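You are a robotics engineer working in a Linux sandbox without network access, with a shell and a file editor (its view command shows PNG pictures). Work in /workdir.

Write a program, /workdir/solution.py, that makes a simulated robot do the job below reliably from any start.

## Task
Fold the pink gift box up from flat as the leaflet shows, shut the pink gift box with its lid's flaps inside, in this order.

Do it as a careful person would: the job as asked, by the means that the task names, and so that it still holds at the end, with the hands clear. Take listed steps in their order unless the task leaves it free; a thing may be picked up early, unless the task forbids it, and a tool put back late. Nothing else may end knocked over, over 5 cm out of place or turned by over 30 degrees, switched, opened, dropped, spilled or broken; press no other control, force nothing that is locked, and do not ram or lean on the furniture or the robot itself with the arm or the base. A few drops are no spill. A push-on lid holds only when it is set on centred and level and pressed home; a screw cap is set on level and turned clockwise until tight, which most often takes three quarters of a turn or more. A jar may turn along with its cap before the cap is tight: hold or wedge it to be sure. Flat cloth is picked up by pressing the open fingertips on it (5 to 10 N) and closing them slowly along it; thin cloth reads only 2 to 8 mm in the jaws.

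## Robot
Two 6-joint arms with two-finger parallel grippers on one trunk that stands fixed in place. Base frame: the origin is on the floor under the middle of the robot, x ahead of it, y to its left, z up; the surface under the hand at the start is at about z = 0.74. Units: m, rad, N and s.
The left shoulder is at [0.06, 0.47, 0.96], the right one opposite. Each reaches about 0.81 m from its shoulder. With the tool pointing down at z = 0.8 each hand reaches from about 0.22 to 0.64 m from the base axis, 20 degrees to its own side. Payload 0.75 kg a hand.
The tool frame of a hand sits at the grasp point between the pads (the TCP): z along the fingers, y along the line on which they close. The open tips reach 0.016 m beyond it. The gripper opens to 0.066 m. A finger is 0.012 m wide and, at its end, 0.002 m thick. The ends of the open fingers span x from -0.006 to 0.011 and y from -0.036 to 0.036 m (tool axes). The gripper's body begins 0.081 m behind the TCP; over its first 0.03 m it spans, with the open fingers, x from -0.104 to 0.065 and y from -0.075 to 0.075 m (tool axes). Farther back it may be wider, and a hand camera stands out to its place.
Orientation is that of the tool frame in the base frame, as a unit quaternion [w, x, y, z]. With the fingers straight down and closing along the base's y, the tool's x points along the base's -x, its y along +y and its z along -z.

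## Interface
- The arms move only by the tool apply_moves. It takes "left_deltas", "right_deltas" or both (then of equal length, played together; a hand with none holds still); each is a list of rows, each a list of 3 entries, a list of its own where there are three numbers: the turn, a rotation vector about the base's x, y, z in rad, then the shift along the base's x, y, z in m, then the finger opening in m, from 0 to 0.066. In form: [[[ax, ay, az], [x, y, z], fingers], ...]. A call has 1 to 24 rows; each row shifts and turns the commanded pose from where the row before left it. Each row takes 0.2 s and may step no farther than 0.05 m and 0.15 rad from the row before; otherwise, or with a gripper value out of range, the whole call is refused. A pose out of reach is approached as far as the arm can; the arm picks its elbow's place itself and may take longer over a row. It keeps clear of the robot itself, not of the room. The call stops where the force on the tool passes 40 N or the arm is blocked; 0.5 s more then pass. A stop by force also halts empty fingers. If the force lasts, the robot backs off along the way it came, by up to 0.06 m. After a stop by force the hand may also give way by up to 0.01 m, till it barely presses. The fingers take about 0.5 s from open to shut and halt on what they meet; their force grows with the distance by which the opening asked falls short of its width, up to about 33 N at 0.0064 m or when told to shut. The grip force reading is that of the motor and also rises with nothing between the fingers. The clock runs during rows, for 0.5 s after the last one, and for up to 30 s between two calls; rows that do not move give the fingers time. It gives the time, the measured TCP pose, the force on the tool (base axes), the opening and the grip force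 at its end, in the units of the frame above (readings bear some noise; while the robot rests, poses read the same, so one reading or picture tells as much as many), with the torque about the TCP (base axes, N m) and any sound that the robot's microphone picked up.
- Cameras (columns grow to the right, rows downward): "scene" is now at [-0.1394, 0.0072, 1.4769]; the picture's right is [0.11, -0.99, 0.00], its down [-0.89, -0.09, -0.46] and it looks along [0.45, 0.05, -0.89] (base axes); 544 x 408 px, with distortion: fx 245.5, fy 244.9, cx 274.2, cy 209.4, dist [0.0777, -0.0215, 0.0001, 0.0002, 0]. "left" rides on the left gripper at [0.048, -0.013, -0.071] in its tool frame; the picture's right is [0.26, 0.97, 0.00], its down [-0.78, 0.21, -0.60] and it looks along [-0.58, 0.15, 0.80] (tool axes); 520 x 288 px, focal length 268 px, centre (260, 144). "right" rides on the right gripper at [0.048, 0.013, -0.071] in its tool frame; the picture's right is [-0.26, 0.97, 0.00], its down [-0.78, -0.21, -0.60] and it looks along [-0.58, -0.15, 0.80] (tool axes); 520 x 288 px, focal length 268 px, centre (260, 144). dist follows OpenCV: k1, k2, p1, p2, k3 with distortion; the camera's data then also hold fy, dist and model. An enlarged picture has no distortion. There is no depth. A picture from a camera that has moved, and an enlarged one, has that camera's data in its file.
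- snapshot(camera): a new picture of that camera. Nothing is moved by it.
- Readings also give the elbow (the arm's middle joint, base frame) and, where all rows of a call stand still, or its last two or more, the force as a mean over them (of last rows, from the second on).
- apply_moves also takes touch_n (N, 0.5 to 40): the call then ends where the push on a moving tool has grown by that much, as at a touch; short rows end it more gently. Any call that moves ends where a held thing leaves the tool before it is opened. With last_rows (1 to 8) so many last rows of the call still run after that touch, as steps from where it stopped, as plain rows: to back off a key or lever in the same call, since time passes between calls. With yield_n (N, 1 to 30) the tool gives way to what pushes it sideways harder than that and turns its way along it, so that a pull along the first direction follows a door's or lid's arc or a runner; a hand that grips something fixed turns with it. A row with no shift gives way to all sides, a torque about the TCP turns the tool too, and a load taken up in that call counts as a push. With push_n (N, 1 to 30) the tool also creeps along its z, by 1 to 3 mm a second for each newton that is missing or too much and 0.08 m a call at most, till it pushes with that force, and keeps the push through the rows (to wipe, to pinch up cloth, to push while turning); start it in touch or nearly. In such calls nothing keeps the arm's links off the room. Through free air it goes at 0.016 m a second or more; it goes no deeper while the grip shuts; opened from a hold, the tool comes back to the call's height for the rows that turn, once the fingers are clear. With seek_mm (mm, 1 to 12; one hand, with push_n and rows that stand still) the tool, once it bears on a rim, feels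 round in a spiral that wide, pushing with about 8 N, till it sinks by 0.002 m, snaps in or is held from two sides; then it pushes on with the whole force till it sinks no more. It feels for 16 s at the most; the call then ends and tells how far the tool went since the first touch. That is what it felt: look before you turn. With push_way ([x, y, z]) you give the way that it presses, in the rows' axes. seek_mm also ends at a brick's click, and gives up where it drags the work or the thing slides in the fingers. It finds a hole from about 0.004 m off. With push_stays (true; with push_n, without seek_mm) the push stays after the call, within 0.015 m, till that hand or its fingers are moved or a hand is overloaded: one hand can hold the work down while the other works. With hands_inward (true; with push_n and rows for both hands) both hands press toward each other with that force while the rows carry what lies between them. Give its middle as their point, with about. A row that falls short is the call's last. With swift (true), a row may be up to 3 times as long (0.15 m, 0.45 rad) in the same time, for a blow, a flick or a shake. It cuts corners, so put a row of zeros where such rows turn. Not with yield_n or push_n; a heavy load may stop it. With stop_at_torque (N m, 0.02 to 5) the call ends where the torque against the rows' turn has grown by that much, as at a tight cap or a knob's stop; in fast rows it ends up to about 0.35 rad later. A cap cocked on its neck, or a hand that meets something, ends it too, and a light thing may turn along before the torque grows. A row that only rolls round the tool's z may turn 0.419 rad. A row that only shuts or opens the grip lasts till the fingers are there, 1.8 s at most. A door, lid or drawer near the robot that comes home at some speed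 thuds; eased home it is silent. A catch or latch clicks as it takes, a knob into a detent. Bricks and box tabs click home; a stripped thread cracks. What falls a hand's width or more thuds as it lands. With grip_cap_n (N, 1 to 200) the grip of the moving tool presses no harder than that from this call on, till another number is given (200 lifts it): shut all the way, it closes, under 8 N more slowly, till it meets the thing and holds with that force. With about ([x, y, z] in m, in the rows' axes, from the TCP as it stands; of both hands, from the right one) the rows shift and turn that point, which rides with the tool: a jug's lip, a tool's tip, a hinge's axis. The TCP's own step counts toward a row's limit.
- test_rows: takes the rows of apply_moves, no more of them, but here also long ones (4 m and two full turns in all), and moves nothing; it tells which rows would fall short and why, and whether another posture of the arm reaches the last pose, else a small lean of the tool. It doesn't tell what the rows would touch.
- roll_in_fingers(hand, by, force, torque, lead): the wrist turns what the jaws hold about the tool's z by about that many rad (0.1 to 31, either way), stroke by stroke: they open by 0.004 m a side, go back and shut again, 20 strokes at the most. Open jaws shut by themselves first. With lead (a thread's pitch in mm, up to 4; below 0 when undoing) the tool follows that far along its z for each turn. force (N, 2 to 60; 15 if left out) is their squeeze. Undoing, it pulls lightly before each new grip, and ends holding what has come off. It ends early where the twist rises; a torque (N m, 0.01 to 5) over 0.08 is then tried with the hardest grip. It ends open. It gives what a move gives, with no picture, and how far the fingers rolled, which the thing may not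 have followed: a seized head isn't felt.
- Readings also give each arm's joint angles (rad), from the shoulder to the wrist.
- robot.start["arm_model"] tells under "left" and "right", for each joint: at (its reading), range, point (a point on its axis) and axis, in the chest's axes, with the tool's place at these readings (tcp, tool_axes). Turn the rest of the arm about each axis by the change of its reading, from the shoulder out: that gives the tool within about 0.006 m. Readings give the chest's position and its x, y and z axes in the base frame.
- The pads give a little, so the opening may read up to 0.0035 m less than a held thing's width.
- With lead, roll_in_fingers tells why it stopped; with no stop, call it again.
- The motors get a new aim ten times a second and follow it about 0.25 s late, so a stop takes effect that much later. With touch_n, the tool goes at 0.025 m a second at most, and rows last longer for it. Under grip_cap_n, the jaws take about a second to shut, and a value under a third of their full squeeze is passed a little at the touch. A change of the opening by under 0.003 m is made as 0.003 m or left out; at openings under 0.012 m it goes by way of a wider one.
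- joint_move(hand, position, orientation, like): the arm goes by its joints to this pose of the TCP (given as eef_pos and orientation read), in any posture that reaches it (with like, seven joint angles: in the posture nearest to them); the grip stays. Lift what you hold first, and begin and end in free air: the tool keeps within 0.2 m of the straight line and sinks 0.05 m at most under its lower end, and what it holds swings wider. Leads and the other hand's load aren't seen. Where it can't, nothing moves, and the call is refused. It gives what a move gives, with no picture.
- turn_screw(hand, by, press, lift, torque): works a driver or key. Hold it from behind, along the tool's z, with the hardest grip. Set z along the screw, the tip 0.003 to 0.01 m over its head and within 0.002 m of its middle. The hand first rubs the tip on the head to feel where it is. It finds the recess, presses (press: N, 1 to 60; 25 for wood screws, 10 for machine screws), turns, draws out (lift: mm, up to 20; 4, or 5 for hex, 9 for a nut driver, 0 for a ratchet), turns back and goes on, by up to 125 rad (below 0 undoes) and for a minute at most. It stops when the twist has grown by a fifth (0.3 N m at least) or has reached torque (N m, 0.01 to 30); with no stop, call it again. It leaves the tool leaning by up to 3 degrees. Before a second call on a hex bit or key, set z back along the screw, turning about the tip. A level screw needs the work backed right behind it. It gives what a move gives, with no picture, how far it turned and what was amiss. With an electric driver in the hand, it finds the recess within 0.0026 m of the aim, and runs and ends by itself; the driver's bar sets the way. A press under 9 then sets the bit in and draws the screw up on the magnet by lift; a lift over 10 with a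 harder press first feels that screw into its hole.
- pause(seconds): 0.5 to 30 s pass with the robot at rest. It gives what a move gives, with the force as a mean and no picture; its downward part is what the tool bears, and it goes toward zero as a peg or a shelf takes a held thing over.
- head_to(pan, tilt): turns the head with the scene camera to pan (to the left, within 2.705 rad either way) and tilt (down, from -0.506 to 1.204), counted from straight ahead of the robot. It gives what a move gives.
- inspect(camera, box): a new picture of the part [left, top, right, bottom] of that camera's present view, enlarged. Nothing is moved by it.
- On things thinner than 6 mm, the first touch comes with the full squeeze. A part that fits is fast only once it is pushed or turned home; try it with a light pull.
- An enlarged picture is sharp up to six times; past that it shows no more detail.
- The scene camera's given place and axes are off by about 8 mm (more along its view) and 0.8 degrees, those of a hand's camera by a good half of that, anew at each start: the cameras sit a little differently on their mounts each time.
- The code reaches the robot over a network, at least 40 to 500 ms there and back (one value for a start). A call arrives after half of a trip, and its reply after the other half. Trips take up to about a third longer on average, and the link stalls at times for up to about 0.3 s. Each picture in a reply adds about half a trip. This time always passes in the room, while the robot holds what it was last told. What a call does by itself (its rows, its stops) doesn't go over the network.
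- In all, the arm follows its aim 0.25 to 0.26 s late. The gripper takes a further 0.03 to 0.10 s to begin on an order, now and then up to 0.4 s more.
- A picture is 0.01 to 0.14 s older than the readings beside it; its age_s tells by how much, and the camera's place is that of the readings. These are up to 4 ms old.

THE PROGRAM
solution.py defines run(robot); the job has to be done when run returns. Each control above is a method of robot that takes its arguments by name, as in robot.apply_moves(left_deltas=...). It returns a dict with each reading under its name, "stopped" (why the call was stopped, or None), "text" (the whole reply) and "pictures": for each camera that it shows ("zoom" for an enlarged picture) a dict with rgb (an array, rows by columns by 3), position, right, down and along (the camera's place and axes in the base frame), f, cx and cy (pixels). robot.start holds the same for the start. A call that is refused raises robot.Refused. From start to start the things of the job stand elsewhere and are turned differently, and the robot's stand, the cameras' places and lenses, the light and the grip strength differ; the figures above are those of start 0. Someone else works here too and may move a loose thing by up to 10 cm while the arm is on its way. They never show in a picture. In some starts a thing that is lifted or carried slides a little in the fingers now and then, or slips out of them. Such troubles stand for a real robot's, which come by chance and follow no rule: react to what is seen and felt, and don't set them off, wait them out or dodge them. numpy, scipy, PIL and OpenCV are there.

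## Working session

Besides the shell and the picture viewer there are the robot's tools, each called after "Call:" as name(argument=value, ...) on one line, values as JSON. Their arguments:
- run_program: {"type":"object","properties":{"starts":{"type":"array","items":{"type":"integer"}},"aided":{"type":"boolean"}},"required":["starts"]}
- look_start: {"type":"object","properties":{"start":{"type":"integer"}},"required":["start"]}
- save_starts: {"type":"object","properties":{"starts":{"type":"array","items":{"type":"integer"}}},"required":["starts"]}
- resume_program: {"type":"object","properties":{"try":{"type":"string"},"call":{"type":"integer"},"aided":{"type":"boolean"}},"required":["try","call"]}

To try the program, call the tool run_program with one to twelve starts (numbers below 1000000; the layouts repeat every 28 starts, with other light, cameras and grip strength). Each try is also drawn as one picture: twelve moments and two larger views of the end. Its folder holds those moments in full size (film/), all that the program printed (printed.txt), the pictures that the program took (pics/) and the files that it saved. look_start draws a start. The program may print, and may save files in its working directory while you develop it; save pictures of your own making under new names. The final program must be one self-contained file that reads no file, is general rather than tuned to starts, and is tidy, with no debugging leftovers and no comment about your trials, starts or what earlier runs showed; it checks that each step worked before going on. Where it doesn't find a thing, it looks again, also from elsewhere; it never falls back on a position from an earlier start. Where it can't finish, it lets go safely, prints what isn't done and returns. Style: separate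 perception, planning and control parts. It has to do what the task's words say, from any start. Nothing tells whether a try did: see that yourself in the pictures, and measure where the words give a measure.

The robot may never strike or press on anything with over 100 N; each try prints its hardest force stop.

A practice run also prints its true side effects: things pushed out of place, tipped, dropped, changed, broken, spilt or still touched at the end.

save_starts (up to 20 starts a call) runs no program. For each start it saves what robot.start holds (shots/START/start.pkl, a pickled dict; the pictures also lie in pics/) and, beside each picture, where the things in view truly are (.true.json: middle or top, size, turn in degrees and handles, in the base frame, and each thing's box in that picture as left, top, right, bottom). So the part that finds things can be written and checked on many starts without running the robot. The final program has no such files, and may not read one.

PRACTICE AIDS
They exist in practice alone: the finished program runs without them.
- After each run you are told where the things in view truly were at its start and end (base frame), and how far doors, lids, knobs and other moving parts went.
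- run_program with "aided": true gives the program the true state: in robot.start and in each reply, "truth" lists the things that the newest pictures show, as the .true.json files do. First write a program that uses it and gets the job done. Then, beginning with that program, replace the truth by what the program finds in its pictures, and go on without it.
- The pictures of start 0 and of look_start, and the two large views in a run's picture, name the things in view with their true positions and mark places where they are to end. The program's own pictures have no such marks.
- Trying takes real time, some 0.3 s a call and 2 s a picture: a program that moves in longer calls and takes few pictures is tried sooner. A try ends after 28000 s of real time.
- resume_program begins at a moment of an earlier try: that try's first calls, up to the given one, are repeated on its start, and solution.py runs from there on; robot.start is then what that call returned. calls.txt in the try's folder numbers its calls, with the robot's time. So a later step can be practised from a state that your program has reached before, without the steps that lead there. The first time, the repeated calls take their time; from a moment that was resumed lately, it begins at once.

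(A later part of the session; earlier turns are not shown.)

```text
truly, at the start (base frame, m): pink gift box middle [0.454, -0.096, 0.741], turned -11.0 degrees; pink gift box left back ear middle [0.363, 0.022, 0.741], turned to 0.0 degrees (shut 90.0, open 0.0); pink gift box left lid wing middle [0.391, 0.114, 0.741], turned to 0.0 degrees (shut 90.0, open 0.0); pink gift box left front ear middle [0.324, -0.172, 0.741], turned to 0.0 degrees (shut 90.0, open 0.0); pink gift box left side middle [0.343, -0.074, 0.741], turned to 0.0 degrees (shut 90.0, open 0.0); pink gift box back wall middle [0.474, 0.0, 0.741], turned to -0.0 degrees (shut 90.0, open 0.0); pink gift box lid middle [0.492, 0.092, 0.741], turned to 0.0 degrees (shut 90.0, open 0.0); pink gift box inner wall middle [0.426, -0.241, 0.741], turned to -0.0 degrees (shut 90.0, open 0.0); pink gift box wall top middle [0.43, -0.217, 0.741], turned to -0.0 degrees (shut 90.0, open 0.0); pink gift box front wall middle [0.435, -0.192, 0.741], turned to -0.0 degrees (shut 90.0, open 0.0); pink gift box lid flap middle [0.509, 0.178, 0.741], turned to 0.0 degrees (shut 90.0, open 0.0); pink gift box right front ear middle [0.546, -0.216, 0.741], turned to -0.0 degrees (shut 90.0, open 0.0); pink gift box right lid wing middle [0.594, 0.074, 0.741], turned to 0.0 degrees (shut 90.0, open 0.0); pink gift box right back ear middle [0.584, -0.022, 0.741], turned to 0.0 degrees (shut 90.0, open 0.0); pink gift box right side middle [0.565, -0.118, 0.741], turned to 0.0 degrees (shut 90.0, open 0.0); leaflet middle [0.736, 0.019, 0.873], turned -94.0 degrees
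truly, at the end (base frame, m): pink gift box middle [0.418, 0.01, 0.741], turned -1.0 degrees; pink gift box wall top middle [0.416, -0.063, 0.784], turned to 92.2 degrees (shut 90.0, open 0.0); pink gift box front wall middle [0.416, -0.066, 0.763], turned to 89.3 degrees (shut 90.0, open 0.0); pink gift box inner wall middle [0.416, -0.059, 0.763], turned to 86.8 degrees (shut 90.0, open 0.0); pink gift box lid flap middle [0.416, -0.055, 0.764], turned to 85.4 degrees (shut 90.0, open 0.0); pink gift box left back ear middle [0.352, 0.085, 0.763], turned to 89.3 degrees (shut 90.0, open 0.0); pink gift box back wall middle [0.42, 0.088, 0.763], turned to 87.2 degrees (shut 90.0, open 0.0); pink gift box lid middle [0.418, 0.017, 0.783], turned to 94.1 degrees (shut 90.0, open 0.0); pink gift box left side middle [0.326, 0.013, 0.763], turned to 89.3 degrees (shut 90.0, open 0.0); pink gift box left lid wing middle [0.333, 0.017, 0.767], turned to 98.0 degrees (shut 90.0, open 0.0); pink gift box right lid wing middle [0.503, 0.013, 0.767], turned to 98.8 degrees (shut 90.0, open 0.0); pink gift box right side middle [0.51, 0.008, 0.763], turned to 89.4 degrees (shut 90.0, open 0.0); blue vent cap middle [0.495, 0.51, 0.748], turned -90.0 degrees; refill bottle middle [0.585, 0.51, 0.767], turned -90.0 degrees; leaflet middle [0.736, 0.019, 0.873], turned -94.0 degrees; parts block middle [0.53, 0.61, 0.763], turned -90.0 degrees
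truly, parts that move: pink gift box left back ear turns from 90 (shut) to 0 (open) degrees: 0 at the start, 0 to 152.2 on the way, 89.3 at the end; pink gift box left lid wing turns from 90 (shut) to 0 (open) degrees: 0 at the start, -1.5 to 172 on the way, 98 at the end; pink gift box left front ear turns from 90 (shut) to 0 (open) degrees: 0 at the start, -0.2 to 152.8 on the way, 89.5 at the end; pink gift box left side turns from 90 (shut) to 0 (open) degrees: 0 at the start, 0 to 134.2 on the way, 89.3 at the end; pink gift box back wall turns from 90 (shut) to 0 (open) degrees: -0 at the start, -2.3 to 90.6 on the way, 87.2 at the end; pink gift box lid turns from 90 (shut) to 0 (open) degrees: 0 at the start, -1.6 to 94.1 on the way, 94.1 at the end; pink gift box inner wall turns from 90 (shut) to 0 (open) degrees: -0 at the start, -0 to 110.6 on the way, 86.8 at the end; pink gift box wall top turns from 90 (shut) to 0 (open) degrees: -0 at the start, -0.2 to 98 on the way, 92.2 at the end

start 46: the program ran to its end; ended at 1061 s after 548 calls; force stops 0; side effects: none; picture: runs/086_start46/film.png
truly, at the start (base frame, m): pink gift box middle [0.462, -0.069, 0.741], turned 1.0 degrees; pink gift box left lid wing middle [0.357, 0.124, 0.741], turned to 0.0 degrees (shut 90.0, open 0.0); pink gift box left back ear middle [0.348, 0.027, 0.741], turned to 0.0 degrees (shut 90.0, open 0.0); pink gift box inner wall middle [0.463, -0.217, 0.741], turned to 0.0 degrees (shut 90.0, open 0.0); pink gift box wall top middle [0.463, -0.193, 0.741], turned to -0.0 degrees (shut 90.0, open 0.0); pink gift box lid middle [0.46, 0.122, 0.741], turned to 0.0 degrees (shut 90.0, open 0.0); pink gift box front wall middle [0.463, -0.168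, 0.741], turned to -0.0 degrees (shut 90.0, open 0.0); pink gift box back wall middle [0.461, 0.029, 0.741], turned to -0.0 degrees (shut 90.0, open 0.0); pink gift box lid flap middle [0.459, 0.21, 0.741], turned to 0.0 degrees (shut 90.0, open 0.0); pink gift box left front ear middle [0.35, -0.171, 0.741], turned to -0.0 degrees (shut 90.0, open 0.0); pink gift box left side middle [0.348, -0.071, 0.741], turned to 0.0 degrees (shut 90.0, open 0.0); pink gift box right front ear middle [0.576, -0.169, 0.741], turned to -0.0 degrees (shut 90.0, open 0.0); pink gift box right lid wing middle [0.563, 0.126, 0.741], turned to 0.0 degrees (shut 90.0, open 0.0); pink gift box right back ear middle [0.574, 0.029, 0.741], turned to 0.0 degrees (shut 90.0, open 0.0); pink gift box right side middle [0.575, -0.068, 0.741], turned to 0.0 degrees (shut 90.0, open 0.0); leaflet middle [0.741, 0.02, 0.873], turned -90.0 degrees
truly, at the end (base frame, m): pink gift box middle [0.418, 0.002, 0.741], turned -2.0 degrees; pink gift box wall top middle [0.415, -0.071, 0.784], turned to 91.5 degrees (shut 90.0, open 0.0); pink gift box front wall middle [0.415, -0.075, 0.763], turned to 89.3 degrees (shut 90.0, open 0.0); pink gift box left front ear middle [0.35, -0.069, 0.763], turned to 89.5 degrees (shut 90.0, open 0.0); pink gift box inner wall middle [0.415, -0.067, 0.763], turned to 87.6 degrees (shut 90.0, open 0.0); pink gift box lid flap middle [0.415, -0.063, 0.765], turned to 85.9 degrees (shut 90.0, open 0.0); pink gift box back wall middle [0.42, 0.08, 0.763], turned to 87.2 degrees (shut 90.0, open 0.0); pink gift box left back ear middle [0.353, 0.078, 0.763], turned to 89.3 degrees (shut 90.0, open 0.0); pink gift box lid middle [0.418, 0.009, 0.784], turned to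 93.6 degrees (shut 90.0, open 0.0); pink gift box left lid wing middle [0.333, 0.01, 0.767], turned to 98.1 degrees (shut 90.0, open 0.0); pink gift box left side middle [0.326, 0.006, 0.763], turned to 89.2 degrees (shut 90.0, open 0.0); pink gift box right lid wing middle [0.502, 0.004, 0.767], turned to 98.4 degrees (shut 90.0, open 0.0); pink gift box right side middle [0.509, -0.001, 0.763], turned to 89.2 degrees (shut 90.0, open 0.0); blue vent cap middle [0.495, 0.56, 0.748], turned -90.0 degrees; refill bottle middle [0.585, 0.56, 0.767], turned -90.0 degrees; leaflet middle [0.741, 0.02, 0.873], turned -90.0 degrees
truly, parts that move: pink gift box left lid wing turns from 90 (shut) to 0 (open) degrees: 0 at the start, -1.4 to 172 on the way, 98.1 at the end; pink gift box left back ear turns from 90 (shut) to 0 (open) degrees: 0 at the start, 0 to 151.4 on the way, 89.3 at the end; pink gift box inner wall turns from 90 (shut) to 0 (open) degrees: 0 at the start, 0 to 110.6 on the way, 87.6 at the end; pink gift box wall top turns from 90 (shut) to 0 (open) degrees: -0 at the start, -0.2 to 98.3 on the way, 91.5 at the end; pink gift box lid turns from 90 (shut) to 0 (open) degrees: 0 at the start, -1.8 to 93.6 on the way, 93.6 at the end; pink gift box front wall turns from 90 (shut) to 0 (open) degrees: -0 at the start, -2.1 to 91.5 on the way, 89.3 at the end; pink gift box back wall turns from 90 (shut) to 0 (open) degrees: -0 at the start, -1.7 to 90.6 on the way, 87.2 at the end; pink gift box lid flap turns from 90 (shut) to 0 (open) degrees: 0 at the start, 0 to 118.2 on the way, 85.9 at the end

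start 37: the program ran to its end; ended at 976 s after 550 calls; force stops 0; side effects: none; picture: runs/086_start37/film.png
truly, at the start (base frame, m): pink gift box middle [0.452, -0.016, 0.741], turned -9.0 degrees; pink gift box left front ear middle [0.325, -0.098, 0.741], turned to 0.0 degrees (shut 90.0, open 0.0); pink gift box wall top middle [0.433, -0.138, 0.741], turned to -0.0 degrees (shut 90.0, open 0.0); pink gift box front wall middle [0.437, -0.113, 0.741], turned to -0.0 degrees (shut 90.0, open 0.0); pink gift box inner wall middle [0.43, -0.162, 0.741], turned to 0.0 degrees (shut 90.0, open 0.0); pink gift box left side middle [0.34, 0.001, 0.741], turned to 0.0 degrees (shut 90.0, open 0.0); pink gift box left back ear middle [0.355, 0.097, 0.741], turned to 0.0 degrees (shut 90.0, open 0.0); pink gift box left lid wing middle [0.379, 0.191, 0.741], turned to 0.0 degrees (shut 90.0, open 0.0); pink gift box right front ear middle [0.548, -0.132, 0.741], turned to -0.0 degrees (shut 90.0, open 0.0); pink gift box back wall middle [0.466, 0.081, 0.741], turned to -0.0 degrees (shut 90.0, open 0.0); pink gift box right side middle [0.564, -0.033, 0.741], turned to 0.0 degrees (shut 90.0, open 0.0); pink gift box lid middle [0.48, 0.173, 0.741], turned to 0.0 degrees (shut 90.0, open 0.0); pink gift box lid flap middle [0.494, 0.261, 0.741], turned to 0.0 degrees (shut 90.0, open 0.0); pink gift box right back ear middle [0.578, 0.064, 0.741], turned to 0.0 degrees (shut 90.0, open 0.0); pink gift box right lid wing middle [0.583, 0.16, 0.741], turned to 0.0 degrees (shut 90.0, open 0.0)
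truly, at the end (base frame, m): pink gift box middle [0.416, 0.002, 0.741], turned -1.0 degrees; pink gift box wall top middle [0.415, -0.071, 0.784], turned to 90.8 degrees (shut 90.0, open 0.0); pink gift box front wall middle [0.415, -0.075, 0.763], turned to 89.3 degrees (shut 90.0, open 0.0); pink gift box inner wall middle [0.415, -0.068, 0.763], turned to 88.3 degrees (shut 90.0, open 0.0); pink gift box lid flap middle [0.415, -0.063, 0.764], turned to 85.3 degrees (shut 90.0, open 0.0); pink gift box back wall middle [0.417, 0.08, 0.763], turned to 87.2 degrees (shut 90.0, open 0.0); pink gift box left back ear middle [0.35, 0.076, 0.763], turned to 89.3 degrees (shut 90.0, open 0.0); pink gift box lid middle [0.416, 0.009, 0.783], turned to 94.3 degrees (shut 90.0, open 0.0); pink gift box left side middle [0.324, 0.003, 0.763], turned to 89.4 degrees (shut 90.0, open 0.0); pink gift box left lid wing middle [0.331, 0.008, 0.766], turned to 97.7 degrees (shut 90.0, open 0.0); pink gift box right lid wing middle [0.5, 0.006, 0.766], turned to 98.7 degrees (shut 90.0, open 0.0); pink gift box right side middle [0.508, 0.001, 0.763], turned to 89.4 degrees (shut 90.0, open 0.0); blue vent cap middle [0.495, 0.56, 0.748], turned -90.0 degrees; refill bottle middle [0.585, 0.56, 0.767], turned -90.0 degrees; leaflet middle [0.741, 0.02, 0.873], turned -90.0 degrees
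truly, parts that move: pink gift box left front ear turns from 90 (shut) to 0 (open) degrees: 0 at the start, -0.1 to 150.5 on the way, 89.5 at the end; pink gift box wall top turns from 90 (shut) to 0 (open) degrees: -0 at the start, -0 to 98.3 on the way, 90.8 at the end; pink gift box front wall turns from 90 (shut) to 0 (open) degrees: -0 at the start, -1.3 to 91.3 on the way, 89.3 at the end; pink gift box inner wall turns from 90 (shut) to 0 (open) degrees: 0 at the start, 0 to 110.4 on the way, 88.3 at the end; pink gift box left side turns from 90 (shut) to 0 (open) degrees: 0 at the start, 0 to 133.3 on the way, 89.4 at the end; pink gift box left back ear turns from 90 (shut) to 0 (open) degrees: 0 at the start, 0 to 153.2 on the way, 89.3 at the end; pink gift box left lid wing turns from 90 (shut) to 0 (open) degrees: 0 at the start, -1.4 to 172 on the way, 97.7 at the end; pink gift box right front ear turns from 90 (shut) to 0 (open) degrees: -0 at the start, -1.2 to 148.8 on the way, 89.5 at the end

start 40: the program ran to its end; ended at 1166 s after 590 calls; force stops 0; side effects: none; picture: runs/086_start40/film.png
truly, at the start (base frame, m): pink gift box middle [0.474, -0.043, 0.741], turned 18.0 degrees; pink gift box left front ear middle [0.399, -0.174, 0.741], turned to -0.0 degrees (shut 90.0, open 0.0); pink gift box left side middle [0.367, -0.079, 0.741], turned to 0.0 degrees (shut 90.0, open 0.0); pink gift box left lid wing middle [0.315, 0.108, 0.741], turned to 0.0 degrees (shut 90.0, open 0.0); pink gift box front wall middle [0.505, -0.137, 0.741], turned to -0.0 degrees (shut 90.0, open 0.0); pink gift box wall top middle [0.513, -0.16, 0.741], turned to 0.0 degrees (shut 90.0, open 0.0); pink gift box left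 back ear middle [0.336, 0.014, 0.741], turned to 0.0 degrees (shut 90.0, open 0.0); pink gift box inner wall middle [0.521, -0.183, 0.741], turned to 0.0 degrees (shut 90.0, open 0.0); pink gift box lid middle [0.414, 0.138, 0.741], turned to 0.0 degrees (shut 90.0, open 0.0); pink gift box back wall middle [0.443, 0.05, 0.741], turned to -0.0 degrees (shut 90.0, open 0.0); pink gift box lid flap middle [0.386, 0.222, 0.741], turned to 0.0 degrees (shut 90.0, open 0.0); pink gift box right lid wing middle [0.511, 0.173, 0.741], turned to 0.0 degrees (shut 90.0, open 0.0); pink gift box right back ear middle [0.551, 0.085, 0.741], turned to 0.0 degrees (shut 90.0, open 0.0); pink gift box right front ear middle [0.613, -0.103, 0.741], turned to 0.0 degrees (shut 90.0, open 0.0); pink gift box right side middle [0.582, -0.008, 0.741], turned to 0.0 degrees (shut 90.0, open 0.0); leaflet middle [0.744, 0.044, 0.873], turned -88.0 degrees
truly, at the end (base frame, m): pink gift box middle [0.415, 0.009, 0.741], turned 2.0 degrees; pink gift box wall top middle [0.418, -0.065, 0.784], turned to 92.1 degrees (shut 90.0, open 0.0); pink gift box front wall middle [0.418, -0.068, 0.763], turned to 89.3 degrees (shut 90.0, open 0.0); pink gift box inner wall middle [0.418, -0.061, 0.763], turned to 86.9 degrees (shut 90.0, open 0.0); pink gift box lid flap middle [0.418, -0.056, 0.764], turned to 85.5 degrees (shut 90.0, open 0.0); pink gift box back wall middle [0.412, 0.086, 0.763], turned to 87.2 degrees (shut 90.0, open 0.0); pink gift box left back ear middle [0.345, 0.08, 0.763], turned to 89.3 degrees (shut 90.0, open 0.0); pink gift box lid middle [0.415, 0.016, 0.783], turned to 94.0 degrees (shut 90.0, open 0.0); pink gift box left side middle [0.324, 0.005, 0.763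], turned to 89.3 degrees (shut 90.0, open 0.0); pink gift box left lid wing middle [0.331, 0.01, 0.767], turned to 98.3 degrees (shut 90.0, open 0.0); pink gift box right lid wing middle [0.5, 0.017, 0.767], turned to 98.8 degrees (shut 90.0, open 0.0); pink gift box right side middle [0.507, 0.012, 0.763], turned to 89.3 degrees (shut 90.0, open 0.0); blue vent cap middle [0.495, 0.56, 0.748], turned -90.0 degrees; refill bottle middle [0.585, 0.56, 0.767], turned -90.0 degrees; leaflet middle [0.744, 0.044, 0.873], turned -88.0 degrees
truly, parts that move: pink gift box left front ear turns from 90 (shut) to 0 (open) degrees: -0 at the start, -0.2 to 153.1 on the way, 89.5 at the end; pink gift box left side turns from 90 (shut) to 0 (open) degrees: 0 at the start, 0 to 133.9 on the way, 89.3 at the end; pink gift box left lid wing turns from 90 (shut) to 0 (open) degrees: 0 at the start, -1.5 to 172 on the way, 98.3 at the end; pink gift box front wall turns from 90 (shut) to 0 (open) degrees: -0 at the start, -1.4 to 91.2 on the way, 89.3 at the end; pink gift box wall top turns from 90 (shut) to 0 (open) degrees: 0 at the start, -0.2 to 98.3 on the way, 92.1 at the end; pink gift box left back ear turns from 90 (shut) to 0 (open) degrees: 0 at the start, -0.1 to 151.5 on the way, 89.3 at the end; pink gift box inner wall turns from 90 (shut) to 0 (open) degrees: 0 at the start, 0 to 110 on the way, 86.9 at the end; pink gift box lid turns from 90 (shut) to 0 (open) degrees: 0 at the start, -1.7 to 94 on the way, 94 at the end
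While rolling the front wall in: the box has moved.
```

```bash
cd /workdir; for s in 34 38 39 41 40 45 31; do echo "#### $s"; dev/o 86 $s | sed -n '/raising the front wall/,/raising the wings/p' | cut -c1-200; done
```

```text
#### 34
227 == raising the front wall t=449
260  seen 426 -41 1.6   WT=1(saw 8) FW=40
260 == rolling the front wall in t=508
295  track 434 -33 4.4 tilt 3 ERR 10 3 -1.6
295 MISHAP the box has moved roll_front:1551/press_tabs:1559/come:1222
296   . off 6.4 z 2.95 tilt 3 435 -33 4 L[-88 -78 101]e[ 3 2 -2]w0 F[ -1 -77 23]e[3 3 8]w9
303  seen 436 -45 3.5   IW=64(saw 87) WT=42(saw 17) FW=51
303 == rolling the front wall in t=590
354  track 419 -33 2.2 tilt 5 ERR 10 3 -1.8
354 MISHAP the box has moved roll_front:1551/press_tabs:1559/come:1222
355   . off 6.3 z 3.08 tilt 5 419 -33 2 L[-82 -81 102]e[ 3 2 -1]w0 F[ 4 -77 27]e[ 2 6 11]w8
362  seen 419 -30 2.8   IW=64(saw 86) WT=41(saw 17) FW=52(saw 56)
362 == rolling the front wall in t=701
400  track 426 -19 5.4 tilt 4 ERR 9 2 -1.9
400 MISHAP the box has moved roll_front:1551/press_tabs:1559/come:1222
401   . off 6.4 z 3.33 tilt 4 426 -19 5 L[-85 -81 101]e[ 2 1 -2]w0 F[ 3 -77 23]e[3 5 8]w9
408  seen 422 -18 6.3   IW=65(saw 78) NFE=83(saw 90) WT=41(saw 27) FFE=82(saw 90)
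408 == rolling the front wall in t=788
445  track 427 -9 7.9 tilt 3 ERR 7 2 -1.8
464  track 424 -7 8.2 tilt 2 ERR 5 2 -1.7
478  seen 421 -7 8.8   IW=66(saw 87) NFE=83(saw 90) WT=41(saw 17) FW=52(saw 56) FFE=82(saw 90)
478 == rolling the front wall in t=916
478 UNDONE rolling the front wall in
478 end t=916
#### 38
246 == raising the front wall t=426
279  seen 428 -42 0.0   WT=1(saw 7) FW=40
279 == rolling the front wall in t=481
319  track 443 -41 0.9 tilt 5 ERR 9 3 -3.2
319 MISHAP the box has moved roll_front:1551/press_tabs:1559/come:1222
320   . off 6.3 z 3.05 tilt 5 443 -41 1 L[-87 -78 100]e[ 4 1 -3]w0 F[ 4 -76 28]e[ 8 0 12]w9
327  seen 447 -40 1.6   IW=60(saw 72) WT=50(saw 37) FW=52 NS=79 FS=79
327 == rolling the front wall in t=564
378  track 429 -41 0.6 tilt 4 ERR 10 3 -2.2
378 MISHAP the box has moved roll_front:1551/press_tabs:1559/come:1222
379   . off 6.3 z 2.88 tilt 4 429 -41 1 L[-85 -74 101]e[ 6 1 -2]w0 F[ 3 -76 25]e[ 7 -2 9]w9
386  seen 432 -39 0.9   IW=60(saw 71) WT=50(saw 38)
386 == rolling the front wall in t=665
435  track 427 -44 0.6 tilt 4 ERR 10 3 -1.9
435 MISHAP the box has moved roll_front:1551/press_tabs:1559/come:1222
436   . off 6.3 z 2.86 tilt 4 427 -44 1 L[-90 -74 101]e[ 2 0 -2]w0 F[ 3 -76 20]e[ 8 -2 5]w9
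443  seen 431 -38 0.9   IW=60(saw 70) WT=50(saw 38)
443 == rolling the front wall in t=762
494 !! heard: click, click
502  seen 418 -41 0.9   NFE=90 IW=100(saw 90) WT=79(saw 90) FW=89 NS=89 FBE=75 FFE=90 FS=91
502 == raising the wings t=867
#### 39
231 == raising the front wall t=399
264  seen 417 -42 0.6   WT=1(saw 7) FW=42
264 == rolling the front wall in t=451
299  track 423 -33 3.5 tilt 4 ERR 10 2 -1.8
299 MISHAP the box has moved roll_front:1551/press_tabs:1559/come:1222
300   . off 6.3 z 2.94 tilt 4 423 -33 3 L[-85 -79 99]e[ 2 2 -4]w0 F[ 4 -75 23]e[4 6 7]w9
307  seen 425 -28 4.4   IW=63(saw 88) WT=43(saw 15) FW=52(saw 56)
307 == rolling the front wall in t=526
357  track 413 -34 3.1 tilt 4 ERR 10 2 -1.9
368  track 411 -34 4.4 tilt 5 ERR 11 3 -2.3
372 !! heard: click, click
381  seen 411 -34 3.8   IW=100(saw 90) NFE=90 WT=79(saw 90) FW=89 NS=89 FFE=90 FS=89
381 == raising the wings t=647
#### 41
242 == raising the front wall t=490
280  seen 424 -49 1.9   WT=1(saw 6) FW=40
280 == rolling the front wall in t=560
317  track 430 -43 1.9 tilt 5 ERR 11 2 -2.7
317 MISHAP the box has moved roll_front:1551/press_tabs:1559/come:1222
318   . off 6.3 z 3.06 tilt 5 430 -43 2 L[-88 -80 102]e[ 2 0 -1]w0 F[ 4 -75 26]e[ 7 2 10]w9
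325  seen 432 -38 2.2   IW=60 WT=51 FW=52 NS=80 FS=80
325 == rolling the front wall in t=651
376 !! heard: click, click
384  seen 414 -41 0.0   NFE=90 IW=99(saw 90) WT=80(saw 90) FW=89 NS=89 FFE=90 FS=91
384 == raising the wings t=773
#### 40
227 == raising the front wall t=438
260  seen 428 -36 2.8   FW=39
260 == rolling the front wall in t=496
304 !! heard: click, click
312  track 422 -34 3.1 tilt 6 ERR 13 8 -2.7
312 MISHAP the box has moved roll_front:1551/press_tabs:1559/come:1222
313   . off 6.3 z 1.74 tilt 6 422 -34 3 L[-92 -83 101]e[ 1 -0 -2]w0 F[ -1 -81 27]e[ 5 1 12]w9
320  seen 423 -34 3.1   NFE=90 IW=99(saw 103) WT=80 FW=89 NS=89 FBE=71 FFE=90 FS=91
320 == turning in the far back ear t=611
353  seen 386 46 0.3   IW=87(saw 103) WT=92(saw 76) FBE=82
353 == raising the wings t=695
#### 45
229 == raising the front wall t=402
266  seen 428 41 -0.0   WT=1(saw 7) FW=40
266 == rolling the front wall in t=458
301  track 432 40 -0.9 tilt 2 ERR 4 -4 1.6
304 !! heard: click, click
312  seen 432 40 -0.0   IW=99(saw 90) WT=80(saw 90) FW=89 NFE=90 FFE=90 NS=89 FS=89 FBE=75
312 == raising the wings t=542
#### 31
277 == raising the front wall t=549
310  seen 429 -47 0.6   WT=1(saw 7) FW=41
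310 == rolling the front wall in t=608
361 !! heard: click, click
369  seen 421 -38 1.3   IW=98(saw 90) NFE=90 WT=81(saw 90) FW=89 FFE=90 NS=89 FS=89
369 == raising the wings t=721
```

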